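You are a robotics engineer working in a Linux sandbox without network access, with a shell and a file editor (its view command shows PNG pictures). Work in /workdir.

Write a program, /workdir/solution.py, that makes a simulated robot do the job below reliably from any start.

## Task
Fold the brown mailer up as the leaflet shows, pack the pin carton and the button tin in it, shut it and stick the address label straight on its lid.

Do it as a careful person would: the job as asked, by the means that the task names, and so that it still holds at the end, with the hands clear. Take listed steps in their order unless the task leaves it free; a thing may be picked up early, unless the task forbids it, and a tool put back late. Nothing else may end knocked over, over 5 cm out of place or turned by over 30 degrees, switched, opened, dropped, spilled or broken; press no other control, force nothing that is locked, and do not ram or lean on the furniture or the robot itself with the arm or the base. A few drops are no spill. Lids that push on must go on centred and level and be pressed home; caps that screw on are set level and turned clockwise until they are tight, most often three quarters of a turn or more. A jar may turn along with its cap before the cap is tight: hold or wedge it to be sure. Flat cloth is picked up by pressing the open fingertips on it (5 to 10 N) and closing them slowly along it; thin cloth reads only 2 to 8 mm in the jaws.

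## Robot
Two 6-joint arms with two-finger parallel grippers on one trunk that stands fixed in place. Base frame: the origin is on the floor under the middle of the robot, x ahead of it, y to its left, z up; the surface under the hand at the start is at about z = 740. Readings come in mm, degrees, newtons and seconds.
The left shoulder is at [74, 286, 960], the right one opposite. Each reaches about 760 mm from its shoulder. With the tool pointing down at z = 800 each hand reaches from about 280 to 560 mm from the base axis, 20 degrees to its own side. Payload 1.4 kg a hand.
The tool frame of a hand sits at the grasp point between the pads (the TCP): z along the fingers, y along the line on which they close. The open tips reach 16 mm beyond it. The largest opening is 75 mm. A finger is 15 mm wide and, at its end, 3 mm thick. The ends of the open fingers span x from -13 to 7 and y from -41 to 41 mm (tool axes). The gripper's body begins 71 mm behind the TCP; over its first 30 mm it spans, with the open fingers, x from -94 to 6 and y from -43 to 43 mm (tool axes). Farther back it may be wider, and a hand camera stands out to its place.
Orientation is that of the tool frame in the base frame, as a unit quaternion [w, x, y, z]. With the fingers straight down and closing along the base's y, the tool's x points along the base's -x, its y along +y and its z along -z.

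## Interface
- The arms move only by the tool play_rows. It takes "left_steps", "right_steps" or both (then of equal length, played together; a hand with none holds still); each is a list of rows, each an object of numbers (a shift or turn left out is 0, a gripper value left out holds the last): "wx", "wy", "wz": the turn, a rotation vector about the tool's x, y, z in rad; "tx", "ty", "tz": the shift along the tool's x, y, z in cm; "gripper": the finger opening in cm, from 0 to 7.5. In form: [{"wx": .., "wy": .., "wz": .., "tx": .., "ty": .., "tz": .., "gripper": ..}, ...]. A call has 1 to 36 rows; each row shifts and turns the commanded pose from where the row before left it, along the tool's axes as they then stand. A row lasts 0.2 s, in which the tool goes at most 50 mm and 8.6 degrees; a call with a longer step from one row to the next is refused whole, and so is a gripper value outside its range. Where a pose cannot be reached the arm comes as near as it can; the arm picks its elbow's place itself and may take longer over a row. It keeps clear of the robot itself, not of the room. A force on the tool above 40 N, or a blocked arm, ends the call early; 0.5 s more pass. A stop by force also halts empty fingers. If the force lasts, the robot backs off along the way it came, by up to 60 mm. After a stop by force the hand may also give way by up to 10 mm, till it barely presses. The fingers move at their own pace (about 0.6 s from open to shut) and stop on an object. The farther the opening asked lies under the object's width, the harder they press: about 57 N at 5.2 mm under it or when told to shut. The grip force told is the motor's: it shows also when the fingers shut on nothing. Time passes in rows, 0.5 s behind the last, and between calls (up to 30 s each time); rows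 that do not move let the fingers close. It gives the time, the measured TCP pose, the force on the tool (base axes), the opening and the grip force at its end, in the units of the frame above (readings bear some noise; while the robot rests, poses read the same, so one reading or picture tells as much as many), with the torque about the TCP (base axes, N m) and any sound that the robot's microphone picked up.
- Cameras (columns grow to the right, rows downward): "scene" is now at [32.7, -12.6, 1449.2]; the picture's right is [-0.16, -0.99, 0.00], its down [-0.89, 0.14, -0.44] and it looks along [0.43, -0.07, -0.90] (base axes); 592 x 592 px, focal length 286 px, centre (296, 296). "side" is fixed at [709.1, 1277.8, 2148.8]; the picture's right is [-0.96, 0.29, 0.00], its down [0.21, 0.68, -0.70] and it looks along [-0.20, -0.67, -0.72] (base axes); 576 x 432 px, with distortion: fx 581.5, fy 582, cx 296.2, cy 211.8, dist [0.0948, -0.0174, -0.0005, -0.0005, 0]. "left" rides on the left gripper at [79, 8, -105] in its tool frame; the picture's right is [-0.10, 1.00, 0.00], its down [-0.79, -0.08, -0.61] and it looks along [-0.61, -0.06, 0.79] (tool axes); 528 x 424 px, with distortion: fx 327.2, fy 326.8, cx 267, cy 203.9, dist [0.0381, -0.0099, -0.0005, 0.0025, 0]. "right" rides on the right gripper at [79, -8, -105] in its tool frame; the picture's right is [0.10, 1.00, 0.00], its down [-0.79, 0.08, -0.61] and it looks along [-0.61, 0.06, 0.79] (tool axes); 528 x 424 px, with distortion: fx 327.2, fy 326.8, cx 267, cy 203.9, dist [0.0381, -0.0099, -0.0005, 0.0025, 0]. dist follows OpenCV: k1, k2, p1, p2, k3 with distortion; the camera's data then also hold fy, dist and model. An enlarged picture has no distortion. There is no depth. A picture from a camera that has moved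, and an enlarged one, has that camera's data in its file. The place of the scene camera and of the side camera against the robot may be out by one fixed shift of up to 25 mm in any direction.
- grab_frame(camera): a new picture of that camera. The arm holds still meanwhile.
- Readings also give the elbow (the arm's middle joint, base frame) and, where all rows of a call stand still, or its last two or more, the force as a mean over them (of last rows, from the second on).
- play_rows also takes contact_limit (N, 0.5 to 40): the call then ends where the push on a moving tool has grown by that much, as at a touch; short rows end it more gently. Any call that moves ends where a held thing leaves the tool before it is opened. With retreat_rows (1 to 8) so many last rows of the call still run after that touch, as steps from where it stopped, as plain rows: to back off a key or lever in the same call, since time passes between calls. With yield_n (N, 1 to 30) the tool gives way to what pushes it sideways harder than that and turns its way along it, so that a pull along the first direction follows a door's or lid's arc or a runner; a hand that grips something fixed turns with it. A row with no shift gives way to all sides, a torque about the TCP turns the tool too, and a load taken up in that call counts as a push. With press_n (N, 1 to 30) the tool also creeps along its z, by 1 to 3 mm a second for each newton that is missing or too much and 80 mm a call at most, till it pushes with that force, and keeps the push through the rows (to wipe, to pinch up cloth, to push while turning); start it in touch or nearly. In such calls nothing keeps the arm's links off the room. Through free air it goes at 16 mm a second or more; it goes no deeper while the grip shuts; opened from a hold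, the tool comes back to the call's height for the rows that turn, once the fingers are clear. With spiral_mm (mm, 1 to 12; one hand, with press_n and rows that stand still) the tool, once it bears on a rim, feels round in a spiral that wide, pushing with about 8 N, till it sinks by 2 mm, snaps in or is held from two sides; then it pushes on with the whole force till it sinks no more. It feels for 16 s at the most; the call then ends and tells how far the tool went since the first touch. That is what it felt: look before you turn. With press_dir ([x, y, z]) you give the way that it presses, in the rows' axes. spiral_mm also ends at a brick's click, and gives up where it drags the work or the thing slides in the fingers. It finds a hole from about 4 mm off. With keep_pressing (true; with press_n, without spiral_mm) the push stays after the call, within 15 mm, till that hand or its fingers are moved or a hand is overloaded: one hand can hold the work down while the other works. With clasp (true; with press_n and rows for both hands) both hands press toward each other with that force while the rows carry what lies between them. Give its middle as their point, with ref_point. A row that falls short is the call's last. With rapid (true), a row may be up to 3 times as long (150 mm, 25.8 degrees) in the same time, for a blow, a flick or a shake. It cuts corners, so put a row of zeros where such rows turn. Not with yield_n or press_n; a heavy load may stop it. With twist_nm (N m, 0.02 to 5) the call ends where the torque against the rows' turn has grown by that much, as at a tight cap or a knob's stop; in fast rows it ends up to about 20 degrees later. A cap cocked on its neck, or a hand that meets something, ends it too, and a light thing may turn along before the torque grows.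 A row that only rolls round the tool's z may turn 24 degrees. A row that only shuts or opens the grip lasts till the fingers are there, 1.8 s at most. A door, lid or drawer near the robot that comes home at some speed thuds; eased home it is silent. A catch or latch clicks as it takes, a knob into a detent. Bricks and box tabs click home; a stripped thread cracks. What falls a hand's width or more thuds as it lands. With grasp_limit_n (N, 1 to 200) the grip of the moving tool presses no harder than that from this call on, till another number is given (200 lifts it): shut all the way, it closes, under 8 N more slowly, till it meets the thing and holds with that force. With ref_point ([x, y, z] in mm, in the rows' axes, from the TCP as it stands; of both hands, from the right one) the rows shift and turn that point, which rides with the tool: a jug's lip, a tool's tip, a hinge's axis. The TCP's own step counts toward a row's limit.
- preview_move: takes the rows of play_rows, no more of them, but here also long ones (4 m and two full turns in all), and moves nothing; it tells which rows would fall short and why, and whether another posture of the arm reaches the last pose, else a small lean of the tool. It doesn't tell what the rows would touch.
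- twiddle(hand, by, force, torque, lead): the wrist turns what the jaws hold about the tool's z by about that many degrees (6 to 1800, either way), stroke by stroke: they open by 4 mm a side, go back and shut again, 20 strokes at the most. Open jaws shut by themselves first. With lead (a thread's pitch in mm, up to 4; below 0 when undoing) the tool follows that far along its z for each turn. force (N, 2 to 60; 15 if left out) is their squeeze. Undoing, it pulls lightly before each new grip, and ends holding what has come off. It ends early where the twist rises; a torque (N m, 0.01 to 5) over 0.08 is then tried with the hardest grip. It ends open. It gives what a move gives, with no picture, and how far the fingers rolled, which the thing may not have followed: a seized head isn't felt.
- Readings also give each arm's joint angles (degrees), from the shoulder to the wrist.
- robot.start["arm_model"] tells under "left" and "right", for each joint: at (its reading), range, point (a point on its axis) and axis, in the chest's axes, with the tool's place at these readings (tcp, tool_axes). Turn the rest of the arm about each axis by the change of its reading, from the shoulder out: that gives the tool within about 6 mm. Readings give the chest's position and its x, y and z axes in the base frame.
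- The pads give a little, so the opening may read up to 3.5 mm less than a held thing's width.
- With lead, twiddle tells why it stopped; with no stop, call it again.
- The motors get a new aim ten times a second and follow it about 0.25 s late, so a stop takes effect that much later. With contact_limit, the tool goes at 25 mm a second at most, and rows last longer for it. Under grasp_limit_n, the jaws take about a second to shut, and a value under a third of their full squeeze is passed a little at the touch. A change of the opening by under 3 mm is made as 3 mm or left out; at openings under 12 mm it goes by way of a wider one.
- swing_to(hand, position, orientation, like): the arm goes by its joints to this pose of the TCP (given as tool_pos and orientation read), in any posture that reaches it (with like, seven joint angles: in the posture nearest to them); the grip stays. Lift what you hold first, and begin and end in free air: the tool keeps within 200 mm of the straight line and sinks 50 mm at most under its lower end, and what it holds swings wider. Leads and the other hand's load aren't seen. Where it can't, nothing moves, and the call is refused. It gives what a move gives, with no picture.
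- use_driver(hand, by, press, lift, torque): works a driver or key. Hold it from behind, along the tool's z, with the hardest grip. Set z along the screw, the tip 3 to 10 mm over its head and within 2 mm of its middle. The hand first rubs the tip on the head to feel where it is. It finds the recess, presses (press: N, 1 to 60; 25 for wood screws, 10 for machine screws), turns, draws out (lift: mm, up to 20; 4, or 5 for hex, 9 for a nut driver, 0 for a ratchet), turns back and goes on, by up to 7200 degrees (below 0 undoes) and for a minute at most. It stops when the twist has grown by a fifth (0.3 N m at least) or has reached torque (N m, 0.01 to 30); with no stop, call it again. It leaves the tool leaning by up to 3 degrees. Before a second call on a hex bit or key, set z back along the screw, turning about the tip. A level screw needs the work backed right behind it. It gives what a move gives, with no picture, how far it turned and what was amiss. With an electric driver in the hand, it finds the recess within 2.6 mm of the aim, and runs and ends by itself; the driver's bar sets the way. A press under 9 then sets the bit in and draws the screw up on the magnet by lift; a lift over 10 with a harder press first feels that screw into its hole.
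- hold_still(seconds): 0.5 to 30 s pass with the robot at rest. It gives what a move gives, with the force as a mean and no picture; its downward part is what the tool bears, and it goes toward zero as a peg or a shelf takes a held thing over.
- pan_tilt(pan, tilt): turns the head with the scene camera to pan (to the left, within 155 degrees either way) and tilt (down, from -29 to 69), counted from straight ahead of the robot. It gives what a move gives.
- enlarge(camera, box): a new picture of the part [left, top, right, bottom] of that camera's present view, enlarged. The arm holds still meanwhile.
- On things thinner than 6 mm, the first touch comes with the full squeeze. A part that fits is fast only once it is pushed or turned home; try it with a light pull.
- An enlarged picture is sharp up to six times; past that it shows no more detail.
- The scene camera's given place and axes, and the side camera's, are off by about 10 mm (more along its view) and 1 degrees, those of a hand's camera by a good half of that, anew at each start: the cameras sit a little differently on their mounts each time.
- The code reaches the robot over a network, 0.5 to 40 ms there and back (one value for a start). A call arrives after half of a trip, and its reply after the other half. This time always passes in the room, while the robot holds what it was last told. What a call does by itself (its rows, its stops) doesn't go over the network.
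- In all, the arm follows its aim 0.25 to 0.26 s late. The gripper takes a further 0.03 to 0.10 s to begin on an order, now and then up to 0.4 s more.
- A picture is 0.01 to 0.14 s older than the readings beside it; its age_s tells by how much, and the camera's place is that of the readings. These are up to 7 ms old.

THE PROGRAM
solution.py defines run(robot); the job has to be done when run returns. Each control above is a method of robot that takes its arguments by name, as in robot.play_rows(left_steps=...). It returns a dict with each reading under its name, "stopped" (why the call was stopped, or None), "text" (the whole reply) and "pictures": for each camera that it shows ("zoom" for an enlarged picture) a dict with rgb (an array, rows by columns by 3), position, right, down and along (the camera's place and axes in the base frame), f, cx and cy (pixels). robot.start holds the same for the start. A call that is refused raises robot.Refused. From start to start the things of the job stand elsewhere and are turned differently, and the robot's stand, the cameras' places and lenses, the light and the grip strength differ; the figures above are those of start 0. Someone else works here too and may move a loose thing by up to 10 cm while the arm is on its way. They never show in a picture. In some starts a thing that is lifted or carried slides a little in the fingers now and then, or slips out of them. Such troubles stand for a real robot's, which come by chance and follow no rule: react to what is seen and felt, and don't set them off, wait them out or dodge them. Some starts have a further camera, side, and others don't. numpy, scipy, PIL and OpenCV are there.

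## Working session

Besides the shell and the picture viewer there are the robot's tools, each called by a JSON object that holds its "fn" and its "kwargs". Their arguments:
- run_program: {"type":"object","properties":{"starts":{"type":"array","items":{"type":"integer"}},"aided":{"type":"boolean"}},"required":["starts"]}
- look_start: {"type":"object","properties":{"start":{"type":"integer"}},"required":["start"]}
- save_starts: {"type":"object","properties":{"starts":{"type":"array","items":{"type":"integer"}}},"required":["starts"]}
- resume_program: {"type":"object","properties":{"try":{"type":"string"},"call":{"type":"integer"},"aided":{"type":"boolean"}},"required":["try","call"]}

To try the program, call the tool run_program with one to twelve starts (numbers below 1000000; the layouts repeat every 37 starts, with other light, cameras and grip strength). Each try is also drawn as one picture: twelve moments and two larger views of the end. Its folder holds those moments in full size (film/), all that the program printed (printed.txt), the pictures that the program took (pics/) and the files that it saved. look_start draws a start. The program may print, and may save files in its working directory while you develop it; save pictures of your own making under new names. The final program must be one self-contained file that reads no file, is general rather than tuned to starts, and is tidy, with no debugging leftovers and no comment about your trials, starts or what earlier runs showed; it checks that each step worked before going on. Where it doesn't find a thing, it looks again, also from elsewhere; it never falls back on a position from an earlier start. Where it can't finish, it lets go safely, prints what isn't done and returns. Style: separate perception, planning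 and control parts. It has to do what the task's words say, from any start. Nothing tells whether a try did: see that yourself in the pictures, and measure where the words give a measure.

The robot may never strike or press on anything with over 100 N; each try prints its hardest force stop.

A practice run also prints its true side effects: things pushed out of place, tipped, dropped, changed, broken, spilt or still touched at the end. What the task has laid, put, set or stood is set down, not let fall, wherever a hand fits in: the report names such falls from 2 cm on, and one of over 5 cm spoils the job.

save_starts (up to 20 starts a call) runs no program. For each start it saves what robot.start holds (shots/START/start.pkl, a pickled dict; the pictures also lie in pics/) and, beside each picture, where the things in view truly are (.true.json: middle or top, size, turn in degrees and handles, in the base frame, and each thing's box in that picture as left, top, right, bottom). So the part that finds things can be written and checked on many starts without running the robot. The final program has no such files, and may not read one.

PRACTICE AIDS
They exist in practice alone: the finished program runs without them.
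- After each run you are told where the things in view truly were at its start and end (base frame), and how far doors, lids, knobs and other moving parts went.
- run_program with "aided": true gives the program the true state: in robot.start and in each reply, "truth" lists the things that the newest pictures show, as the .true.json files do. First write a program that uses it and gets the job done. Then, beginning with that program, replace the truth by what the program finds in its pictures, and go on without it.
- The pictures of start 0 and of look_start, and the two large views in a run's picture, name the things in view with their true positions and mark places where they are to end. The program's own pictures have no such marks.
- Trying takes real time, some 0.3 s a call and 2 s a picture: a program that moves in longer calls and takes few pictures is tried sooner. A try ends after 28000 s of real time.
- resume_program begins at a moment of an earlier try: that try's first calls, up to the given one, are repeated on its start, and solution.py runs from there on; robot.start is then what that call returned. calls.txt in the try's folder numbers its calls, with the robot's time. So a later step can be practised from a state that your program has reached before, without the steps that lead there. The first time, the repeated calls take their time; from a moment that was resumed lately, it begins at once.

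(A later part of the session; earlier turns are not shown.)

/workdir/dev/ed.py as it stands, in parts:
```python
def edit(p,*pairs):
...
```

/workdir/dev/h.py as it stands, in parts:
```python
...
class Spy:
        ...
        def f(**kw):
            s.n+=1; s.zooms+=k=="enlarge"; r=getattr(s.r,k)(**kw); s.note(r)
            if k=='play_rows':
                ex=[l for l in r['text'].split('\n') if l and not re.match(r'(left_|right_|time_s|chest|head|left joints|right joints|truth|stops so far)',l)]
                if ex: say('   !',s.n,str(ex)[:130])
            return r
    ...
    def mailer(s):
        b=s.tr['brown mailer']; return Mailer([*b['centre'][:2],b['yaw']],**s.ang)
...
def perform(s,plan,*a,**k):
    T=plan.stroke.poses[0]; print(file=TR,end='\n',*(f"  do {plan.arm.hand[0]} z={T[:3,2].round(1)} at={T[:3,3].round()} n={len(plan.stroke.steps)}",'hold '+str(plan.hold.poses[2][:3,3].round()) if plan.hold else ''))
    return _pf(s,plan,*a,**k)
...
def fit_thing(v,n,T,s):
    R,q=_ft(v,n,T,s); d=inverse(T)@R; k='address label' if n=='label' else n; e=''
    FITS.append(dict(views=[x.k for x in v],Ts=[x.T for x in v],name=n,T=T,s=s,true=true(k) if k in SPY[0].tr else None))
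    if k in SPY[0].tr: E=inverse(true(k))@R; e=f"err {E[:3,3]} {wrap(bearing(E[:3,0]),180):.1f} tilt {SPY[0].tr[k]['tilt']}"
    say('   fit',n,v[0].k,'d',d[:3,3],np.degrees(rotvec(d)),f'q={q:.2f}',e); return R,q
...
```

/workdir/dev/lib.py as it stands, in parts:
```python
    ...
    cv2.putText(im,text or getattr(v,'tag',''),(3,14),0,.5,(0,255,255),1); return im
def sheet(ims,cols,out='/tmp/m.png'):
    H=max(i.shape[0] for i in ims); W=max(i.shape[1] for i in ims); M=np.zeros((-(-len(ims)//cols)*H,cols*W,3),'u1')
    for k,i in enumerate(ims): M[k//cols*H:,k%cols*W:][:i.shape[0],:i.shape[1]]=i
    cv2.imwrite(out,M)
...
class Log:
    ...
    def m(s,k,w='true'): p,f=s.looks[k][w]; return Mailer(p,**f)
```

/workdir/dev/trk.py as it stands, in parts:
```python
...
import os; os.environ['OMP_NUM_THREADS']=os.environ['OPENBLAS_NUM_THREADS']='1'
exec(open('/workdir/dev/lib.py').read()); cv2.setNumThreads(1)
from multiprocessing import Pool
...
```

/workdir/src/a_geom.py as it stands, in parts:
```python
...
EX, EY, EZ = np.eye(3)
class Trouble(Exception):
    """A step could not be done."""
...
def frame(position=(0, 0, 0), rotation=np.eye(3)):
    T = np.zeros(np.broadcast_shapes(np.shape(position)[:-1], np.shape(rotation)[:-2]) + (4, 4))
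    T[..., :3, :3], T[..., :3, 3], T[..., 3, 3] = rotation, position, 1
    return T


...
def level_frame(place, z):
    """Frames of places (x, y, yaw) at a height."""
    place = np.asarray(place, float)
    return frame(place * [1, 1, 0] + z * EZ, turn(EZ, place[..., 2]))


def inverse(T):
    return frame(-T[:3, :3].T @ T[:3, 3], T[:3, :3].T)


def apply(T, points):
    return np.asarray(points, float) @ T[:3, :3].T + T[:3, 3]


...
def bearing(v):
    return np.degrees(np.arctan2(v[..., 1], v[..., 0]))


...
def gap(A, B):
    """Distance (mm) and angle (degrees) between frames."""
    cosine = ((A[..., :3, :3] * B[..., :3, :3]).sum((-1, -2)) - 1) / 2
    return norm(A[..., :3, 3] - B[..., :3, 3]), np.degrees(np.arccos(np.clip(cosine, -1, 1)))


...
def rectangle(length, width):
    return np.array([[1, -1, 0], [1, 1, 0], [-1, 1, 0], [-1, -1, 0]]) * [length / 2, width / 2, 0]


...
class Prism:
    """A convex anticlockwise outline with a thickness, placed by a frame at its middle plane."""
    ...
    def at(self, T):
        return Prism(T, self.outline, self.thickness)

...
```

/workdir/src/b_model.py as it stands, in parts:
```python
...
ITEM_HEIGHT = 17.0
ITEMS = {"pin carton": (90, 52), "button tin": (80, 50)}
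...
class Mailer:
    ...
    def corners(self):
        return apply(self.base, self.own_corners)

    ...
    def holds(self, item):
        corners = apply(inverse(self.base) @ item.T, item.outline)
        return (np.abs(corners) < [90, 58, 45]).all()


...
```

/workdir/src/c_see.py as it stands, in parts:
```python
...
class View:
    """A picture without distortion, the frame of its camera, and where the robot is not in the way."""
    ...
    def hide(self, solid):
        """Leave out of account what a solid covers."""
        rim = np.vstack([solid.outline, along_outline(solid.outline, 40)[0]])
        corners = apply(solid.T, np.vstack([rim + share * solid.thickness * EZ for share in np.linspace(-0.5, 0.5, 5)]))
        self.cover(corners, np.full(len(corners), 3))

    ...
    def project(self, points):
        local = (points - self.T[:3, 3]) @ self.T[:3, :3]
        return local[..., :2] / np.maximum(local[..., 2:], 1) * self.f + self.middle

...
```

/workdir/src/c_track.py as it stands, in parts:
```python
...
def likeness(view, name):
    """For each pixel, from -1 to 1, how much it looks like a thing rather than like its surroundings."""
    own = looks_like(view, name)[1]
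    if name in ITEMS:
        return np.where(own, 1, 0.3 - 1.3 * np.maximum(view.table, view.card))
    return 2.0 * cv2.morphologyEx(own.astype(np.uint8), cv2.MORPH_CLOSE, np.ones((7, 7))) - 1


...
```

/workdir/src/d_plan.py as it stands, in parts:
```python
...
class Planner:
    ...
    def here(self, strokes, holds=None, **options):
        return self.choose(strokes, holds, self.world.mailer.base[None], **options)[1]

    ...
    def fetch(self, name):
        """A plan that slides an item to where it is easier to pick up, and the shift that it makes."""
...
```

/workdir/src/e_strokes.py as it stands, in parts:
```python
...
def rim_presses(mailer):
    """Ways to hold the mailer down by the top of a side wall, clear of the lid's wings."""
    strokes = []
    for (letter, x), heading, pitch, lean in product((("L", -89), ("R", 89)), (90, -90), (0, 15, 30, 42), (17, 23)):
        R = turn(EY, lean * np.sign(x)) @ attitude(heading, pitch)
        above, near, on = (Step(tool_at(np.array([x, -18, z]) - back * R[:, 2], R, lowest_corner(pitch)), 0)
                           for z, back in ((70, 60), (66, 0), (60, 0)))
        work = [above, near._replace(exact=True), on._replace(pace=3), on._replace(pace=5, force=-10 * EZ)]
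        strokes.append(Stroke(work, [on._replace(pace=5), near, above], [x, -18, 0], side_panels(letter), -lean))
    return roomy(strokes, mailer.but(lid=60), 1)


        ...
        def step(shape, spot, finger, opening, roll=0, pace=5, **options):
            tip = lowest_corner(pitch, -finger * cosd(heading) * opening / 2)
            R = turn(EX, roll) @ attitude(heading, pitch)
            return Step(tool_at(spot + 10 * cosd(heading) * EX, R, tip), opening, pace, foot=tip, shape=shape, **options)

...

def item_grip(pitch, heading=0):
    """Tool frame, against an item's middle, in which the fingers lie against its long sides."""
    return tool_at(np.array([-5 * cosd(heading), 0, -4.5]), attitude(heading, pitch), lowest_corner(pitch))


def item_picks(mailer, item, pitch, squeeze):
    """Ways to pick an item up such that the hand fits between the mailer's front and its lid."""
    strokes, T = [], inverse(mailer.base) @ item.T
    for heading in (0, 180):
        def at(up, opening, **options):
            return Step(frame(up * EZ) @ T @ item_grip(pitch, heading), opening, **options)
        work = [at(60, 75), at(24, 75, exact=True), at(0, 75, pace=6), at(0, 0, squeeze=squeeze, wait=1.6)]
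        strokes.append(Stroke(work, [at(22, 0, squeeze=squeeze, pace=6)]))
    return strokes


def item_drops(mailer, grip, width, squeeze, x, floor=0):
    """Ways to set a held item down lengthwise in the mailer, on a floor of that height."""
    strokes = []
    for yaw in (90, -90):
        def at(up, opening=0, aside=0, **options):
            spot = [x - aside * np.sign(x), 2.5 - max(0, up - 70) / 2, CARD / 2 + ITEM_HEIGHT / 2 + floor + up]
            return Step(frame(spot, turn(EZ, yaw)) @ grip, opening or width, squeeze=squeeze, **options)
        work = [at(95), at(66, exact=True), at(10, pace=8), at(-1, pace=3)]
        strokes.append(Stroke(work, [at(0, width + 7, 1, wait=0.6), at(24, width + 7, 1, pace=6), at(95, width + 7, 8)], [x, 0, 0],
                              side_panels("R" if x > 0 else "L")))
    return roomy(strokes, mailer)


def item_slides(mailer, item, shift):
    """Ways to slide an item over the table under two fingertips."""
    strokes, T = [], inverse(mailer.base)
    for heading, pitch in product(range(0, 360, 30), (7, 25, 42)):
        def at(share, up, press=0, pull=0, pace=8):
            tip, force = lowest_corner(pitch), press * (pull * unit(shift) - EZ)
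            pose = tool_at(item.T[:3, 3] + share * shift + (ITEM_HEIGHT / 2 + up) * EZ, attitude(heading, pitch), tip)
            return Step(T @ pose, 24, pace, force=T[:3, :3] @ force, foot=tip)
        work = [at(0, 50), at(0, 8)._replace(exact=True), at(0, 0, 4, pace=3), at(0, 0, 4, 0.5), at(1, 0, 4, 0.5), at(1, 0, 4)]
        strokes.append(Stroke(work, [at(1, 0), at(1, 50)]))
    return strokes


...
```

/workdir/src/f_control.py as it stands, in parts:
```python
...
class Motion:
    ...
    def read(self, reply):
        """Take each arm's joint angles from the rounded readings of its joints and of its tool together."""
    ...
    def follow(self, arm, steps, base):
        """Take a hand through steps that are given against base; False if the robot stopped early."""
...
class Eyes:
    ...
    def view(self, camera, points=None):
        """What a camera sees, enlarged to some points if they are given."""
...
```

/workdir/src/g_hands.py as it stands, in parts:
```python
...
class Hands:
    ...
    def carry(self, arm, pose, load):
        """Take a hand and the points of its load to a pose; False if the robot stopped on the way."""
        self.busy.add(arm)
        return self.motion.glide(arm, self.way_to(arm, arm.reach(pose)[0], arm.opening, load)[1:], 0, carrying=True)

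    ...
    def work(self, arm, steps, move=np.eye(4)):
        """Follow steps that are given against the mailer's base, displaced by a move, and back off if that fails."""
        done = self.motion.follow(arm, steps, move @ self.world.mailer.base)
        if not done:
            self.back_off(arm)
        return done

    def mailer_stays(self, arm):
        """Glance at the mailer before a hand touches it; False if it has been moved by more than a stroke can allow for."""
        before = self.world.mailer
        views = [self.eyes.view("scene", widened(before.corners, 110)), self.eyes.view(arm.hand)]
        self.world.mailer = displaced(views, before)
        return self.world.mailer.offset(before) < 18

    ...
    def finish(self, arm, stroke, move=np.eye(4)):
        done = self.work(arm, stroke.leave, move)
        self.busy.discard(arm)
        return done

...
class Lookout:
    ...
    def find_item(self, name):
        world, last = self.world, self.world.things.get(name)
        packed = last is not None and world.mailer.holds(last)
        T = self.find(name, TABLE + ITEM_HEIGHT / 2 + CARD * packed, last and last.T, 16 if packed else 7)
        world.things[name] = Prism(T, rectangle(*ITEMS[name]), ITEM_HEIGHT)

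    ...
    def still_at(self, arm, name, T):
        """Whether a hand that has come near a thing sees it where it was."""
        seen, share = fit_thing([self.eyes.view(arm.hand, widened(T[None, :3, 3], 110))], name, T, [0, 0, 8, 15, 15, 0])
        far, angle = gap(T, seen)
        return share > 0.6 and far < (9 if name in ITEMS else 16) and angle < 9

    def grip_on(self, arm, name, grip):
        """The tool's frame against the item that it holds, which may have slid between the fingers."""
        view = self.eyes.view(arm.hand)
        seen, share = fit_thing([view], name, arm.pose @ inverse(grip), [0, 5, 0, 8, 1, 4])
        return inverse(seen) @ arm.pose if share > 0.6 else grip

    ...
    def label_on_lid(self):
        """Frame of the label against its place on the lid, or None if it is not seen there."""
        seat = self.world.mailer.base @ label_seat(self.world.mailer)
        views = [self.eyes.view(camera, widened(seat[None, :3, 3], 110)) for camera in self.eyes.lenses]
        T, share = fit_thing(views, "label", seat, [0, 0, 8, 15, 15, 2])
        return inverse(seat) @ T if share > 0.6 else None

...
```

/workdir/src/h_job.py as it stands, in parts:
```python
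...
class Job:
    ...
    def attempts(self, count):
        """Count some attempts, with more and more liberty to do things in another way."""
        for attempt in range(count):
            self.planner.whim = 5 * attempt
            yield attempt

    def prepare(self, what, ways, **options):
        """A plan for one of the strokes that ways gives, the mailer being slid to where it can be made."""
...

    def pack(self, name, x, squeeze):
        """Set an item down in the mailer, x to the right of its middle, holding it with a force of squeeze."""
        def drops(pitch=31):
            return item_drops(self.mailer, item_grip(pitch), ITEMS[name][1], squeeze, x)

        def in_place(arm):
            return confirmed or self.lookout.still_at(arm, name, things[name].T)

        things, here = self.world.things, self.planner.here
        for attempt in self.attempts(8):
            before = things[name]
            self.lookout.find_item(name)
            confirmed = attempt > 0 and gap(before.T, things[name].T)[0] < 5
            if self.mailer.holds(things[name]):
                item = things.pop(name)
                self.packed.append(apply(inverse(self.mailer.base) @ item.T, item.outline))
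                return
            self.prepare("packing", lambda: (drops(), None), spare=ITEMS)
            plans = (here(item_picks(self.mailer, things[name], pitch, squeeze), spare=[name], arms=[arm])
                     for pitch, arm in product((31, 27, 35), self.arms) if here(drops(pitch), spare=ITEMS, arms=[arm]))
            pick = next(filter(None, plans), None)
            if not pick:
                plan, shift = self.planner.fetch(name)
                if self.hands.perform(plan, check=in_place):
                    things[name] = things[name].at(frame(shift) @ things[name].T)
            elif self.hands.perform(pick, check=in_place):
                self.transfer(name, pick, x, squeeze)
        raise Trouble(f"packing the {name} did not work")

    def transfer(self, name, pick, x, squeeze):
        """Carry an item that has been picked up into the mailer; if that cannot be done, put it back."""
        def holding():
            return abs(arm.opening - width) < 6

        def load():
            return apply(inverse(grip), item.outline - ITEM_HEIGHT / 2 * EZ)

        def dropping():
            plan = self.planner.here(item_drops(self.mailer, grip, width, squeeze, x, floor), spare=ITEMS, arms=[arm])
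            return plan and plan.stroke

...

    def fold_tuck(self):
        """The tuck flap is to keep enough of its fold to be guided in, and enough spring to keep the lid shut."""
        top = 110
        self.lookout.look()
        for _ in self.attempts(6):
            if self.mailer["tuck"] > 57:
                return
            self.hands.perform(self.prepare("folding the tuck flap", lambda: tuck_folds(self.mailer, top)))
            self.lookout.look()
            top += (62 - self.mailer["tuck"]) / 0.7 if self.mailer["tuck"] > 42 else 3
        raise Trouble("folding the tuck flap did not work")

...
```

```bash
cd /workdir && cat src/f_control.py | sed -n 1,175p; cat dev/lib.py | head -70; cat dev/tr.sh; grep -n "def looks_like" -A22 src/c_see.py
```

```text
# =========================================================================== control: moving the arms

def eased(lengths):
    """Where, counted in steps of these lengths, a move is after each row if it starts, slows down and ends softly."""
    paces = np.maximum(lengths, 3)
    for i in reversed(range(len(paces) - 1)):
        paces[i] = min(paces[i], paces[i + 1] + 5)
    times = np.r_[0, np.cumsum(np.maximum(lengths / paces, 1))]
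    speeds = np.r_[0.2, 0.55, np.ones(int(np.ceil(times[-1])) - 1), 0.6, 0.28, 0.08]
    return np.interp(np.cumsum(speeds) / speeds.sum(), times / times[-1], range(len(times)))


class Motion:
    """Plays joint paths as rows, allowing for the joints' friction, and keeps the arms' state up to date."""

    DRAG = np.radians([0.05, 0.18, 0.15, 0.48, 0.52, 0.5])

    def __init__(self, robot):
        self.robot = robot
        self.arms = [Arm(robot.start, hand) for hand in HANDS]
        self.command = {hand: tool_frame(robot.start, hand) for hand in HANDS}
        self.asked = {arm.hand: arm.opening for arm in self.arms}
        self.lead = {hand: np.zeros(6) for hand in HANDS}
        self.reply = robot.start

    def read(self, reply):
        """Take each arm's joint angles from the rounded readings of its joints and of its tool together."""
        self.reply = reply
        for arm in self.arms:
            rough, told = np.radians(reply[arm.hand + "_joint angles"])[JOINTS], tool_frame(reply, arm.hand)
            T, points, axes = linkage(rough, arm.side)
            J = np.vstack([np.cross(axes, T[:3, 3] - points).T / 80, axes.T, np.eye(6)])
            miss = np.r_[(told[:3, 3] - T[:3, 3]) / 80, rotvec(told[:3, :3] @ T[:3, :3].T), np.zeros(6)]
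            q = rough + np.linalg.lstsq(J, miss, rcond=None)[0]
            arm.way = np.clip(arm.way + (q - arm.q) / np.radians(0.2), -1, 1)
            arm.q, arm.opening = q, reply[arm.hand + "_gripper_width"]

    def rebase(self, *arms):
        """After a stop the robot's commands lie where the tools are."""
        for arm in arms:
            self.command[arm.hand], self.lead[arm.hand] = tool_frame(self.reply, arm.hand), np.zeros(6)
            self.asked[arm.hand], arm.aim = None, arm.q.copy()

    def trim(self, arm, share):
        """Put a share of a free arm's miss down to the robot's command lying elsewhere than thought."""
        told, aimed = linkage(np.array([arm.q, arm.aim]), arm.side)[0]
        command, twist = self.command[arm.hand], rotvec(told @ inverse(aimed))
        self.command[arm.hand] = frame(command[:3, 3] + share * (told - aimed)[:3, 3],
                                       rot(share * twist / 2) @ command[:3, :3])

    def row(self, arm, q, opening):
        hand, limit = arm.hand, np.radians(0.3)
        self.lead[hand] = np.clip(self.lead[hand] + 2 * (q - arm.aim), -self.DRAG, self.DRAG)
        goal = linkage(np.clip(q + self.lead[hand], LOW + limit, HIGH - limit), arm.side)[0]
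        far, angle = gap(self.command[hand], goal)
        goal = blend(self.command[hand], goal, 1 / max(1, far / 49, angle / 8.4))
        step = inverse(self.command[hand]) @ goal
        self.command[hand], arm.aim = goal, np.array(q)
        row = dict(zip(("wx", "wy", "wz", "tx", "ty", "tz"), map(float, np.r_[rotvec(step), step[:3, 3] / 10])))
        if opening is not None and opening != self.asked[hand]:
            self.asked[hand] = opening
            row["gripper"] = float(np.clip(opening / 10, 0, 7.5))
        return row

    def play(self, tracks, carrying=False, **options):
        """Play for one or both arms a track of (joint readings, opening); False if the robot stopped early.

        Card that gives way between the fingers ends a call as a lost load does, so the tracks are then taken up again.
        """
        done, count = 0, max(map(len, tracks.values()))
        while done < count:
            size = int(np.ceil((count - done) / np.ceil((count - done) / 36)))
            rows = {arm.hand + "_steps": [self.row(arm, *row) for row in track[done:done + size]] for arm, track in tracks.items()}
            self.read(self.robot.play_rows(**rows, **options))
            text = self.reply["text"]
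            if self.reply["stopped"]:
                held = {arm: [(arm.aim, None)] * 2 for arm in self.arms if arm not in tracks}
                emptied = re.search(r"row (\d+).*held thing left", text)
                self.rebase(*self.arms)
                if carrying or not (emptied and held and self.play(held, carrying=True)):
                    return False
                size = int(emptied[1])
            elif "now the measured" in text or "out of reach" in text:
                self.rebase(*tracks)
                return False
            done += size
        return True

    def glide(self, arm, rows, openings, wait=0, **options):
        """Play rows of joint readings with a soft start and end; the fingers move by 4 mm or more at a time."""
        opening = arm.opening if self.asked[arm.hand] is None else self.asked[arm.hand]
        table = np.vstack([np.r_[arm.aim, opening], np.c_[rows, np.broadcast_to(openings, len(rows))]])
        poses, track, last = linkage(table[:, :6], arm.side)[0], [], table[-1, -1]
        marks = eased(gap(poses[:-1], poses[1:])[0])
        for *q, wanted in np.transpose([np.interp(marks, range(len(table)), column) for column in table.T]):
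            if abs(wanted - opening) >= 4 or abs(wanted - last) < 0.01:
                opening = last if abs(wanted - last) < 4 else wanted
            track.append((q, opening))
        return self.play({arm: track + track[-1:] * round(wait / 0.2)}, **options)

    def settle(self, arm, within=0.9):
        """Correct the command of an arm that stands in free air until its tool is where it was sent."""
        for _ in range(3):
            far, angle = gap(arm.aimed, arm.pose)
            if far < within and angle < 0.8:
                return
            self.trim(arm, 0.9)
            self.lead[arm.hand] = np.clip(self.lead[arm.hand] + (arm.aim - arm.q) / 2, -self.DRAG, self.DRAG)
            self.play({arm: [(arm.aim, None)] * 2})

    def loaded(self, arm, step, base):
        """The pose to aim at for the tool to stay at a step's pose and to exert its force there."""
        pose = base @ step.pose
        if step.force is None:
            return pose
        q = arm.reach(pose)[0]
        return arm.pose_at(q + arm.GIVE * (arm.levers(q, step.foot) @ base[:3, :3] @ step.force))

    def follow(self, arm, steps, base):
        """Take a hand through steps that are given against base; False if the robot stopped early."""
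        poses, openings = [arm.aimed], [arm.opening if self.asked[arm.hand] is None else self.asked[arm.hand]]
        for step, following in zip(steps, steps[1:] + [None]):
            if arm.reach(base @ step.pose)[1] < -3:
                raise Trouble(f"the {arm.hand} arm cannot reach")
            part = between(poses[-1], self.loaded(arm, step, base), step.pace, 6)
            poses += list(part)
            openings += list(np.linspace(openings[-1], step.opening, len(part) + 1)[1:])
            if following and following.squeeze == step.squeeze and not (step.wait or step.exact):
                continue
            if not self.glide(arm, arm.reach(np.array(poses[1:]))[0], openings[1:], step.wait, grasp_limit_n=step.squeeze):
                return False
            if step.exact:
                self.settle(arm)
            poses, openings = poses[-1:], openings[-1:]
        return True

    def follow_together(self, courses, base):
        """Take both hands through their steps, keeping time with each other."""
        poses = {arm: [arm.aimed] for arm in courses}
        for steps in zip(*courses.values()):
            goals = {arm: self.loaded(arm, step, base) for arm, step in zip(courses, steps)}
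            count = max(len(between(poses[arm][-1], goal, steps[0].pace, 6)) for arm, goal in goals.items())
            for arm, goal in goals.items():
                poses[arm] += list(blend(poses[arm][-1], goal, np.arange(1, count + 1) / count))
        return self.play({arm: [(q, None) for q in arm.reach(np.array(each))[0]] for arm, each in poses.items()})


# =========================================================================== control: taking pictures

class Eyes:
    """Takes views, and keeps what has been learnt about the cameras."""

    def __init__(self, robot, arms):
        self.robot, self.arms = robot, {arm.hand: arm for arm in arms}
        pictures = robot.start["pictures"]
        self.lenses = {name: (each["f"], [each["cx"], each["cy"]], each["rgb"].shape[1::-1]) for name, each in pictures.items()}
        self.fixed = {name: camera_frame(each) for name, each in pictures.items() if name not in HANDS}
        self.balances = {}

    def view(self, camera, points=None):
        """What a camera sees, enlarged to some points if they are given."""
        arm, (f, middle, size) = self.arms.get(camera), self.lenses[camera]
        T, low, high = arm.camera_at(arm.q, arm.way) if arm else self.fixed[camera], np.zeros(2), np.array(size)
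        if points is not None:
            local = apply(inverse(T), points)
            pixels = local[:, :2] / np.maximum(local[:, 2:], 1) * f + middle
            low = np.clip(pixels.min(0), 0, high - 60)
            high = np.clip(pixels.max(0), low + 60, high)
        picture = self.robot.enlarge(camera=camera, box=[int(each) for each in (*low, *high)])["pictures"]["zoom"]
        balls = [each.balls(each.q + each.strain(each.q), each.opening)[0] for each in self.arms.values()]
        view = View(picture, T, balls, self.balances.get(camera))
        self.balances[camera] = view.balance
        return view
import sys,pickle,re,glob,json,time
for _f in sorted(glob.glob('/workdir/src/*.py')): exec(compile(open(_f).read(),_f,'exec'))
np.set_printoptions(suppress=True,linewidth=200,precision=1,legacy="1.25")
def layout(i):
    o={}
    for f in glob.glob(f'/workdir/shots/{i}/pics/*.true.json'):
        d=json.load(open(f)); d=d if isinstance(d,list) else d.get('things',d)
        for t in d: o[t['name']]=t
    return o
def shot(i): return pickle.load(open(f'/workdir/shots/{i}/start.pkl','rb'))
def offline(i,edge=300,leaf=760):
    st=shot(i);tr=layout(i);W=World()
    for n in ('pin carton','button tin'):
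        if n in tr: t=tr[n]; W.things[n]=Prism(level_frame([*t['centre'][:2],t['yaw']],748.5),rectangle(*t['size'][:2]),17)
    if 'address label' in tr: t=tr['address label']; W.things['feeder']=Prism(level_frame([*t['centre'][:2],t['yaw']],777.5)@frame([0,28,0]),rectangle(120,143),75)
    W.things['leaflet']=Prism(frame([leaf+30,30,880]),rectangle(60,420),280)
    W.edge=np.array([1,0,-float(edge)]); b=tr['brown mailer']; W.mailer=Mailer([*b['centre'][:2],b['yaw']])
    return W,Planner(W,[Arm(st,h) for h in HANDS])
def settle_plan(W,P,ways,say=True):
    for k in range(8):
        t=time.time();s,h=ways(W.mailer);p=P.here(s,h)
        if p:
            if say: print(' ok',p.arm.hand,p.stroke.poses[0][:3,2],p.stroke.poses[0][:3,3],W.mailer.place,'hold' if p.hold else '',p.hold.poses[2][:3,3] if p.hold else '',round(time.time()-t,1))
            return p
        p,pl=P.shift(s,h)
        if say: print('   drag',p.arm.hand,pl,'lift' if (pl==W.mailer.place).all() else 'press' if p.stroke.work[-1].force is not None else 'grip',round(time.time()-t,1))
        W.mailer=(p.stroke.leave[-1].shape or W.mailer).but(pl)
    raise Trouble('drags')
def selfcheck(st,m):
    out=[]
    for s,p in zip(st.steps,Arm.hand_balls(st.poses,st.openings)):
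        R=Arm.RADII[:len(p)]; sh=s.shape or m
        d=sh.distances(p)-R; d[among(st.touches)|sh.flat,:34]=999; a,b=np.unravel_index(d.argmin(),d.shape)
        out.append(f"{d.min():.0f}:{list(PANELS)[a]}/{b}")
    return ' '.join(out)
def reachmap(P,S,arm=1,rs=range(300,640,40),step=15):
    a=P.arms[arm]; print('yaw-bearing ',' '.join(f'{y:4d}' for y in range(-180,180,step)))
    for r in rs:
        b=-30*a.side; pl=np.array([[a.shoulder[0]+r*cosd(b),a.shoulder[1]+r*sind(b),y+b] for y in range(-180,180,step)])
        sl=np.max([P.slack(a,st,level_frame(pl,741.4)) for st in S],0); print(f'{r:11d} ',' '.join(f'{s:4.0f}' if s>2.5 else '   .' for s in sl))
def load_ck(run,n):
    import io,zlib,base64
    class U(pickle.Unpickler):
        def persistent_load(s,k): return globals().get(k)
    g={}; exec(open(f'/workdir/runs/{run}/ck{n}.txt').read(),g)
    return U(io.BytesIO(zlib.decompress(base64.b64decode(g['STATE'])))).load()[0]
def placemap(P,S,H=None,xs=(380,440,500,560),ys=(-80,0,80),step=20,margin=0):
    th=P.world.things; P.world.things={}; e=P.world.edge; P.world.edge=np.array([1,0,-320.])
    print('     yaw ',' '.join(f'{y:4d}' for y in range(-180,180,step)))
    for x in xs:
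        for y in ys:
            out=[]
            for yaw in range(-180,180,step):
                p=P.choose(S,H,level_frame([[x,y,yaw]],741.4),margin)[1]
                out.append('   '+(p.arm.hand[0] if p else '.'))
            print(f'{x:4d} {y:4d}',' '.join(out))
    P.world.things=th; P.world.edge=e
def chk(P,S,H=None): p=P.here(S,H); print(len(S),H and len(H),P.here(S) is not None,p and (p.arm.hand,p.stroke.poses[2][:3,2]),p and p.hold and p.hold.poses[2][:3,2:].T.ravel()); return p
def pairs(P,S,H):
    b=P.world.mailer.base
    def fit(X): return [(a,s,P.try_stroke(a,s,b,0)) for a in P.arms for s in X if P.slack(a,s,b[None])[0]>2.5 and P.try_stroke(a,s,b,0) is not None]
    out=[]
    for (a,s,B),(h,t,O) in product(fit(S),fit(H)):
        if a is not h:
            D=norm(B[:,:,None]-O[len(t.work)-1])-Arm.RADII[:,None]-Arm.RADII
            out.append((D.min().round(),np.unravel_index(D.argmin(),D.shape),a.hand,s.poses[2][:3,2],t.poses[2][:3,2:].T.ravel()))
    for o in sorted(out,key=lambda o:-o[0])[:4]: print(o)
def pm(P,S,H=None,xs=(400,440,480),ys=(-60,0,60),tag=''):
    W=P.world; print(tag,len(S),H and len(H)); th,e=W.things,W.edge; W.things=World().things; W.things['leaflet']=W.things['leaflet'].at(frame([1300,0,890])); W.edge=np.array([1,0,-320.])
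    for x in xs:
#!/bin/bash
awk -v a=$2 -v b=$3 '{n=$1+0; if(n>0)c=n} c>=a && c<=b' /workdir/runs/$1/trace.txt | grep -v '^[0-9]* t=[0-9]* B=[^a-z]*$' | cut -c1-190
278:def looks_like(view, name):
279-    """Where a view shows the colour of an item, or of paper: masks for different light, the second of which holds in any."""
280-    red, blue = np.moveaxis(view.tint, -1, 0)
281-    if name == "pin carton":
282-        return [(red > least) & (blue > -cast) & (view.colours[..., 0] > light)
283-                for least, cast, light in ((0.2, 0.12, 40), (0.09, 0.12, 70), (-0.01, 0.12, 170), (-0.04, 0.16, 115), (0.35, 0.22, 30))]
284-    if name == "button tin":
285-        return [(red < most) & (blue > least) & (blue < 0.08) & (view.colours[..., 1] > light)
286-                for most, least, light in ((-0.35, -0.22, 25), (-0.22, -0.22, 25), (-0.05, -0.19, 55), (-0.02, -0.12, 110))]
287-    return [(view.colours[..., 2] > light) & (red - blue < 0.3) & (red > -0.06) for light in (115, 75, 170)]
288-
289-
290-def outlines(mask):
291-    return cv2.findContours(mask, cv2.RETR_EXTERNAL, cv2.CHAIN_APPROX_SIMPLE)[0]
292-
293-
294-def find_patch(view, name, size, plane, within):
295-    """Frame of a rectangle of a thing's colour in a plane, near its origin, and how far (mm) its sides are from size."""
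296-    cell = max(0.5, within / 250)
297-    steps = np.arange(-within, within, cell)
298-    masks = view.at(np.stack(looks_like(view, name), -1), apply(plane, table_grid(steps, steps, 0)))
299-    speck, *gaps = (cv2.getStructuringElement(cv2.MORPH_ELLIPSE, (int(mm / cell) | 1,) * 2) for mm in (11, 5, 28))
300-    found = []
```

```bash
cd /workdir && dev/tr.sh 121_start0 308 335 | cut -c1-200; echo; dev/tr.sh 121_start6 186 220 | cut -c1-170
```

```text
308 t=707 r tip=[217 -236 75] e=[1 -0 1] F=[1 -1 2] w=29 B=[379 -168 -65],0  
309 t=708 r tip=[216 -236 74] e=[-0 -1 0] F=[-2 0 2] w=29 B=[379 -168 -65],0  
310 t=716 r tip=[216 -236 76] e=[-0 -0 3] F=[1 -6 8] w=8 B=[379 -168 -65],0 LB=[208 -203 77],7,0 
311 t=722 r tip=[214 -206 150] e=[1 -1 0] F=[1 -1 -3] w=0 B=[379 -168 -65],0 LB=[207 -184 124],7,49 
312 t=725 r tip=[5 -9 111] e=[1 -1 0] F=[3 3 -2] w=0 B=[379 -168 -65],0 LB=[1 15 87],0,45 
315 t=732 l tip=[-167 107 250] e=[-1 1 0] F=[-3 -0 0] w=75 r tip=[6 -8 112] e=[1 -0 1] F=[2 2 -2] w=0 B=[379 -168 -65],0 LB=[2 16 87],0,45 
316 t=733 r tip=[5 -9 79] e=[1 -0 1] F=[1 -1 2] w=0 B=[379 -168 -65],0 LB=[2 16 54],0,45 
   fit label 116 d [ 1.   4.5 -4.3] [-3.5 -1.9  0.8] q=0.98 err [ 0.4 -0.3 -0.3] 1.2 tilt 45
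320 t=735 r tip=[3 -11 79] e=[1 0 1] F=[3 1 -4] w=0 B=[379 -168 -65],0 LB=[0 13 54],-1,45 
   fit label 119 d [ 1.1  4.7 -4. ] [-3.9 -2.   0.2] q=0.98 err [-0.2  0.3 -0.1] 0.6 tilt 45
324 t=741 r tip=[1 -28 33] e=[0 2 6] F=[-2 0 5] w=0 B=[379 -168 -65],0 LB=[-3 5 29],-1,1 
325 t=745 l tip=[4 22 70] e=[-1 0 -2] F=[3 1 1] w=0 B=[379 -168 -65],0  
326 t=749 l tip=[-15 20 8] e=[-0 0 0] F=[-4 -1 2] w=0 B=[379 -168 -65],0 LB=[-4 1 20],0,30 
327 t=752 r tip=[2 -26 34] e=[1 1 1] F=[1 -0 -4] w=14 B=[379 -168 -65],0 LB=[-5 0 19],3,33 
328 t=757 r tip=[1 -76 63] e=[1 0 0] F=[-1 3 -4] w=14 B=[379 -168 -65],0 LB=[-2 -52 40],8,38 
329 t=761 l tip=[4 23 69] e=[-1 1 -2] F=[2 -0 -3] w=0 r tip=[0 -76 63] e=[1 -0 0] F=[-1 0 -4] w=14 B=[379 -168 -65],0 LB=[-3 -52 40],9,38 
330 t=766 l tip=[-173 36 247] e=[-2 -2 -2] F=[5 4 3] w=75 B=[379 -168 -65],0  
331 t=773 r tip=[139 -106 251] e=[0 -1 2] F=[-2 -0 -2] w=74 B=[379 -168 -65],0 LB=[170 -78 216],-156,110 
#335 t=773     
   fit label 126 d [ 55.1 178.6  -0.2] [  0.    0.  -19.9] q=0.39 err [  24.  -288.3 -195.1] -39.4 tilt 95

188 t=422 l tip=[-253 -30 266] e=[-2 -1 1] F=[1 -5 -3] w=75 B=[386 -0 -103],0 LB=[-2 14 90],2,46 
189 t=424 r tip=[-5 -7 78] e=[-0 -0 0] F=[0 1 2] w=0 B=[386 -0 -103],0 LB=[-3 14 56],2,45 
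   fit label 83 d [-6.3 -2.6 -1.2] [-4.4 -0.4  1.4] q=0.89 err [-3.6  0.2  4. ] -0.3 tilt 45
193 t=426 r tip=[-2 -7 80] e=[-1 0 2] F=[8 -0 1] w=0 B=[386 -0 -103],0 LB=[0 12 58],1,45 
   fit label 86 d [-5.8 -3.3 -2.1] [-3.4 -0.2  2.3] q=0.91 err [-2.7  0.4  3.4] 0.9 tilt 45
197 t=428 r tip=[-2 -7 79] e=[-3 -0 1] F=[7 -1 1] w=0 B=[386 -0 -103],0 LB=[0 12 57],1,45 
   fit label 89 d [-5.2 -2.7 -1.7] [-4.2 -0.1  4.5] q=0.91 err [-2.2  0.2  3.5] 1.5 tilt 45
201 t=430 r tip=[-1 -8 80] e=[-2 -1 1] F=[9 -1 1] w=0 B=[386 -0 -103],0 LB=[2 12 57],-1,45 
   fit label 92 d [-4.4 -2.  -2.2] [-4.   0.3  5.7] q=0.91 err [-1.5  0.8  3.2] 2.4 tilt 45
205 t=432 r tip=[-3 -7 80] e=[-2 -1 2] F=[8 -0 2] w=0 B=[386 -0 -103],0 LB=[1 14 58],-2,45 
   fit label 95 d [-4.1 -2.5 -2.1] [-3.8 -0.1  4.3] q=0.91 err [-1.8  0.4  3. ] 2.2 tilt 45
209 t=437 r tip=[1 -23 32] e=[-0 2 4] F=[9 0 4] w=0 B=[386 -0 -103],0 LB=[6 6 29],-2,3 
210 t=442 l tip=[4 25 73] e=[-1 4 1] F=[0 1 1] w=0 B=[386 -0 -103],0 LB=[6 6 30],-2,3 
211 t=446 l tip=[3 20 21] e=[6 1 7] F=[0 3 13] w=0 B=[386 -0 -103],0  
212 t=449 l tip=[1 20 19] e=[4 1 5] F=[-1 -4 6] w=0 r tip=[-1 -21 33] e=[-2 -0 -1] F=[-1 -0 -2] w=14 B=[386 -0 -103],0 LB=[1 5 34],4,33 
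213 t=454 r tip=[-5 -69 62] e=[-0 1 -1] F=[-6 -0 -3] w=14 B=[386 -0 -103],0 LB=[2 5 30],4,33 
214 t=457 l tip=[4 21 70] e=[-1 -1 -2] F=[0 1 -3] w=0 B=[386 -0 -103],0 LB=[7 4 21],-1,7 
TROUBLE no free way for the right arm
215 t=466 l tip=[-396 -233 253] e=[1 -0 0] F=[-2 3 2] w=0 B=[386 -0 -103],0  
216 t=471 r tip=[172 15 249] e=[-0 1 -1] F=[1 -0 -2] w=75 B=[386 -0 -103],0  
217 t=476 l tip=[-161 -63 250] e=[-0 1 0] F=[2 2 2] w=75 B=[386 -0 -103],0  
#221 t=476     
   fit label 102 d [6.9 4.  1.7] [ 0.   0.  -0.6] q=0.99 err [-0.9  1.6 -0.2] 1.0 tilt 7
  do l z=[ 0.3  0.  -1. ] at=[-16.  34.  86.] n=52 
```

```bash
cd /workdir && sed -n 70,140p dev/lib.py; cat > /tmp/f1.py <<'E'
exec(open('/workdir/dev/lib.py').read())
ims=[]
for run,k in (('121_start6',59),('121_start20',57),('121_start6',65),('121_start20',65)):
    L=pickle.load(open(f'/workdir/runs/{run}/log.pkl','rb')); f=[x for x in L['fits'] if x['views'][0]==k][0]; v=L['views'][k]
    rgb=cv2.imread(f'/workdir/runs/{run}/v{k}.jpg')[...,::-1]; V=View(dict(v['p'],rgb=rgb),v['T'],v['balls'],v['balance'])
    R,q=fit_thing([V],f['name'],f['T'],f['s']); im=rgb[...,::-1].copy(); o=rectangle(*ITEMS[f['name']]); c=np.vstack([o-8.5*EZ,o+8.5*EZ])
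    lk=likeness(V,f['name'])*V.free; im2=np.repeat(((lk+1)*127).astype(np.uint8)[...,None],3,2).copy()
    for T,col in ((f['T'],(255,0,0)),(R,(0,0,255)),(f['true'],(0,255,0))):
        for i in (im,im2): cv2.polylines(i,[cv2.convexHull(V.project(apply(T,c)).astype(np.int32))],True,col,1)
    ims.append(np.vstack([cv2.resize(i,(400,321),interpolation=cv2.INTER_AREA) for i in (im,im2)]))
cv2.imwrite('/tmp/m.png',np.hstack(ims))
E
python3 /tmp/f1.py
```

```text
    for x in xs:
        print(x,' | '.join(''.join((lambda p:(p.arm.hand[0] if p else '.'))(P.choose(S,H,level_frame([[x,y,yaw]],741.4),4)[1]).translate(str.maketrans('lr.','LR_') if yaw==-90 else {}) for yaw in range(-170,0,10)) for y in ys))
    W.things,W.edge=th,e
def load_views(path):
    d=pickle.load(open(path if path[0]=='/' else f'/workdir/runs/{path}.pkl','rb')); V=[]
    for e in d['views']:
        v=View({**e['p'],'rgb':cv2.imdecode(e['png'],1)},e['T'],[np.pad(b,((0,60-len(b)),(0,0)),'edge') for b in e['balls']],e['balance']); v.tag=e['tag']; V.append(v)
    return V,d
def draw(v,m=None,w=None,text='',polys=()):
    im=np.clip(v.colours*1.2,0,255).astype('u1')[...,::-1].copy(); im[v.free==0,0]=160; k=(w or im.shape[1])/im.shape[1]; im=cv2.resize(im,None,fx=k,fy=k,interpolation=cv2.INTER_AREA if k<1 else cv2.INTER_CUBIC)
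    if m is not None:
        E=visible_edges(v,panel_frames(m))
        for p_,b in zip(E.pixels,E.bare): cv2.circle(im,tuple((((p_+.5)*k-.5)*8).astype(int)),6,(0,0,255) if b else (255,255,0),-1,cv2.LINE_AA,3)
    for P in polys: cv2.polylines(im,[(((v.project(P)+.5)*k-.5)*8).astype('i4')],True,(0,255,255),1,cv2.LINE_AA,3)
    cv2.putText(im,text or getattr(v,'tag',''),(3,14),0,.5,(0,255,255),1); return im
def sheet(ims,cols,out='/tmp/m.png'):
    H=max(i.shape[0] for i in ims); W=max(i.shape[1] for i in ims); M=np.zeros((-(-len(ims)//cols)*H,cols*W,3),'u1')
    for k,i in enumerate(ims): M[k//cols*H:,k%cols*W:][:i.shape[0],:i.shape[1]]=i
    cv2.imwrite(out,M)
def offline(i):
    st=shot(i);tr=layout(i);W=World(); A=[Arm(st,h) for h in HANDS]; V=[]; b=tr['brown mailer']; W.mailer=m=Mailer([*b['centre'][:2],b['yaw']])
    for c,p in st['pictures'].items():
        if c in HANDS: continue
        v=View(p,camera_frame(p),[a.balls(a.q,75)[0] for a in A])
        for a in A: v.cover(np.linspace(*linkage(a.q,a.side)[1][1:3],5),np.full(5,75.)); v.cover(a.balls(a.q,75)[0,52:57],np.full(5,70.))
        m2,sh=locate([v],m,60,0); v.T=m.base@inverse(m2.base)@v.T; V.append(v)
    W.edge=find_table_edge(V[:1]); W.things['leaflet']=find_leaflet(V)
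    for n in ('pin carton','button tin'):
        if n in tr: t=tr[n]; W.things[n]=Prism(level_frame([*t['centre'][:2],t['yaw']],748.5),rectangle(*t['size'][:2]),17)
    if 'address label' in tr: t=tr['address label']; W.label=level_frame([*t['centre'][:2],t['yaw']],815); W.things['feeder']=Prism(W.label@frame([0,28,-37.5]),rectangle(120,143),75)
    return W,Planner(W,A)
def topview(W,ms=(),text=''):
    im=np.zeros((200,300,3),'u1'); f=lambda P:(np.c_[(675-P[:,1])/4.5,(930-P[:,0])/4.5]*8).astype('i4')
    im[:int((930+W.edge[2])/4.5)]=(40,70,40)
    for n,s in W.things.items():
        if s: cv2.fillPoly(im,[f(apply(s.T,s.outline-(110*EZ if n=='leaflet' else 0)))],(200,200,200),8,3)
    for m,c in zip(ms,[(60,120,190),(0,255,255),(255,255,0),(255,0,255)]*9):
        for n in PANELS: cv2.polylines(im,[f(apply(m.base@m.folded(n),HULLS[n]))],True,c,1,8,3)
    cv2.putText(im,text,(3,14),0,.5,(0,255,255),1); return im
class Log:
    def __init__(s,run):
        s.dir=glob.glob(f'/workdir/runs/{run}*')[0]; s.__dict__.update(pickle.load(open(s.dir+'/log.pkl','rb'))); s.files=sorted(glob.glob(s.dir+'/pics/*zoom.png'),key=lambda f:int(f.split('/')[-1].split('_')[0]))
    def view(s,i):
        e=s.views[i]; v=View({**e['p'],'rgb':cv2.imread(f"{s.dir}/v{e['k']}.jpg")[...,::-1]},e['T'],[np.pad(b,((0,60-len(b)),(0,0)),'edge') for b in e['balls']],e['balance']); v.tag=str(i); return v
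    def m(s,k,w='true'): p,f=s.looks[k][w]; return Mailer(p,**f)
```

View /tmp/m.png

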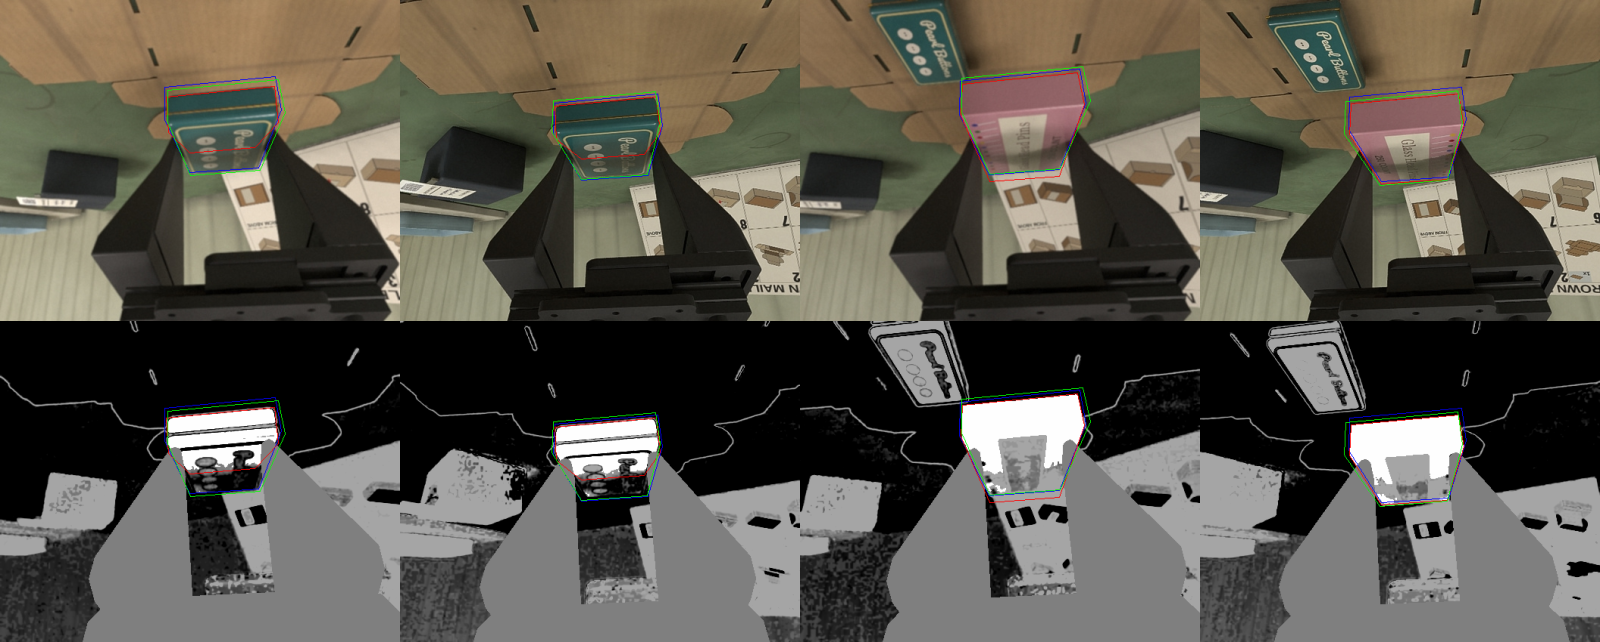

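```bash
cd /workdir && cat dev/ed.py; grep -n "def holds" -A8 src/b_model.py; grep -n "def hide" -A8 src/c_see.py; grep -n "class Prism" -A22 src/a_geom.py; cat > /tmp/e.py <<'E'
exec(open('dev/ed.py').read())
edit('h',('    def pack(self, name, x, squeeze):','    def fold_tuck(self):','''    def pack(self, name, x, squeeze):
        """Set an item down in the mailer, x to the right of its middle, holding it with a force of squeeze."""
        def picks(arm):
            plans = {pitch: self.planner.here(item_picks(self.mailer, things[name], pitch, squeeze), spare=[name], arms=[arm])
                     for pitch in ITEM_PITCHES}
            return {pitch: plan for pitch, plan in plans.items() if plan}

        def ways():
            drops.update({drop: pitch for pitch in pitches for drop in item_drops(self.mailer, name, item_grip(pitch), squeeze, x)})
            return list(drops), None

        def in_place(arm):
            return confirmed or self.lookout.still_at(arm, name, things[name].T)

        things = self.world.things
        for attempt in self.attempts(8):
            before, drops = things[name], {}
            self.lookout.find_item(name)
            confirmed = attempt > 0 and gap(before.T, things[name].T)[0] < 5
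            if self.mailer.holds(things[name]):
                item = things.pop(name)
                self.packed.append(apply(inverse(self.mailer.base) @ item.T, item.outline))
                return
            arm = max(self.arms, key=lambda arm: len(picks(arm)))
            pitches = list(picks(arm))
            if pitches:
                drop = self.prepare("packing", ways, spare=ITEMS, arms=[arm])
                pick = picks(arm).get(drops[drop.stroke])
                if pick and self.hands.perform(pick, check=in_place):
                    self.transfer(name, pick, x, squeeze)
            else:
                plan, shift = self.planner.fetch(name)
                if self.hands.perform(plan, check=in_place):
                    things[name] = things[name].at(frame(shift) @ things[name].T)
        raise Trouble(f"packing the {name} did not work")

    def transfer(self, name, pick, x, squeeze):
        """Carry an item that has been picked up into the mailer; if that cannot be done, put it back."""
        arm, base, item = pick.arm, self.mailer.base, self.world.things.pop(name)
        grip = inverse(item.T) @ base @ pick.stroke.work[-1].pose
        try:
            self.set_down(arm, name, grip, x, squeeze)
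            T = arm.pose @ inverse(grip)
            item = item.at(level_frame([*T[:2, 3], bearing(T[:3, 0])], item.T[2, 3]))
        except Trouble:
            self.hands.carry(arm, base @ pick.stroke.poses[-1], item_load(name, grip))
            self.motion.follow(arm, pick.stroke.work[::-1], base)
        finally:
            self.world.things[name] = item
        self.hands.busy.discard(arm)

    def set_down(self, arm, name, grip, x, squeeze):
        """Lower a held item into the mailer and let go of it, unless it slips out on the way."""
        def holding():
            return abs(arm.opening - ITEMS[name][1]) < 6

        def planned(grip):
            return self.planner.here(item_drops(self.mailer, name, grip, squeeze, x, floor), spare=ITEMS, arms=[arm])

        floor = ITEM_HEIGHT * any((corners[:, 0] * np.sign(x)).max() > 4 for corners in self.packed)
        for _ in range(4):
            plan = planned(grip)
            if not (holding() and plan):
                break
            arrived = self.hands.carry(arm, self.mailer.base @ plan.stroke.poses[0], item_load(name, grip))
            if arrived and self.hands.mailer_stays(arm):
                drop = (planned(self.lookout.grip_on(arm, name, grip)) or plan).stroke
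                if holding() and self.motion.follow(arm, [step._replace(opening=0) for step in drop.work], self.mailer.base):
                    self.hands.finish(arm, drop)
                    return
        if holding():
            raise Trouble(f"the {name} cannot be set down")

    def fold_tuck(self):'''))
edit('e',('def item_grip(pitch, heading=0):','ITEM_PITCHES = (27, 31, 35)  # slants at which the hand fits between the mailer\'s front and its lid\n\n\ndef item_grip(pitch, heading=0):'),
('def item_picks(mailer, item, pitch, squeeze):\n    """Ways to pick an item up such that the hand fits between the mailer\'s front and its lid."""',
'''def item_load(name, grip):
    """The lower corners of a held item, against the tool."""
    return apply(inverse(grip), rectangle(*ITEMS[name]) - ITEM_HEIGHT / 2 * EZ)


def item_picks(mailer, item, pitch, squeeze):
    """Ways to pick an item up by its long sides."""'''),
('def item_drops(mailer, grip, width, squeeze, x, floor=0):','def item_drops(mailer, name, grip, squeeze, x, floor=0):'),
('''    strokes = []
    for yaw in (90, -90):''','''    strokes, width = [], ITEMS[name][1]
    for yaw in (90, -90):'''),
('at(95, width + 7, 8)], [x, 0, 0],','at(70, width + 7, 4)], [x, 0, 0],') if 0 else ('def item_slides','def item_slides'))
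edit('g',('''        view = self.eyes.view(arm.hand)
        seen, share = fit_thing([view], name, arm.pose @ inverse(grip), [0, 5, 0, 8, 1, 4])''',
'''        view, T = self.eyes.view(arm.hand), arm.pose @ inverse(grip)
        away = np.sign((T - view.T)[:3, 3] @ T[:3, 0])  # the far half of its top mirrors the room
        view.hide(Prism(T @ frame(40 * away * EX), rectangle(90, 70), ITEM_HEIGHT))
        seen, share = fit_thing([view], name, T, [0, 1.5, 0, 8, 1, 2])'''),
('return inverse(seat) @ T if share > 0.6 else None','return inverse(seat) @ T if share > 0.6 and gap(seat, T)[0] < 60 else None'))
E
python3 /tmp/e.py
```

```text
def edit(p,*pairs):
    import glob
    p=p if '/' in p else glob.glob('/workdir/src/'+p+'*')[0]
    s=open(p).read()
    for x in pairs:
        if len(x)==2:
            assert x[0] in s,(p,x[0]); s=s.replace(*x)
        else:
            a=s.index(x[0]); b=s.index(x[1],a) if x[1] else len(s); s=s[:a]+x[2]+s[b:]
    open(p,'w').write(s)
151:    def holds(self, item):
152-        corners = apply(inverse(self.base) @ item.T, item.outline)
153-        return (np.abs(corners) < [90, 58, 45]).all()
154-
155-
156-class World:
157-    """What is known of the table and of the things on it."""
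158-
159-    def __init__(self):
42:    def hide(self, solid):
43-        """Leave out of account what a solid covers."""
44-        rim = np.vstack([solid.outline, along_outline(solid.outline, 40)[0]])
45-        corners = apply(solid.T, np.vstack([rim + share * solid.thickness * EZ for share in np.linspace(-0.5, 0.5, 5)]))
46-        self.cover(corners, np.full(len(corners), 3))
47-
48-    def table_balance(self):
49-        """Factors that give the table, as the commonest greenish colour, its usual tint and brightness."""
50-        grid = table_grid(np.arange(330, 700, 4), np.arange(-560, 560, 4))
153:class Prism:
154-    """A convex anticlockwise outline with a thickness, placed by a frame at its middle plane."""
155-
156-    def __init__(self, T, outline, thickness):
157-        self.T, self.outline, self.thickness = T, outline, thickness
158-        self.planes = bounds(outline) @ inverse(T)
159-
160-    def at(self, T):
161-        return Prism(T, self.outline, self.thickness)
162-
163-    def distance(self, points):
164-        return outside(self.planes, self.thickness, points)
165-
166-
167-# =========================================================================== the robot
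168-
169-JOINTS = [0, 1, 3, 4, 5, 6]
170-LOW, HIGH = np.radians([[-148, -88, 2, -88, 2, -118], [173, 118, 175, 88, 178, 118]])
171-SHOULDER = np.array([60, -300, 960.0])
172-UPPER_ARM, FOREARM, CRANK = 264.0, np.hypot(245, 60), np.arctan2(60, 245)
173-BODY = [Prism(frame([40, 0, 819]), rectangle(244, 800), 86), Prism(frame([-40, 0, 1200]), rectangle(100, 90), 700)]
174-TIP = np.array([0, 0, 16.0])
175-
```

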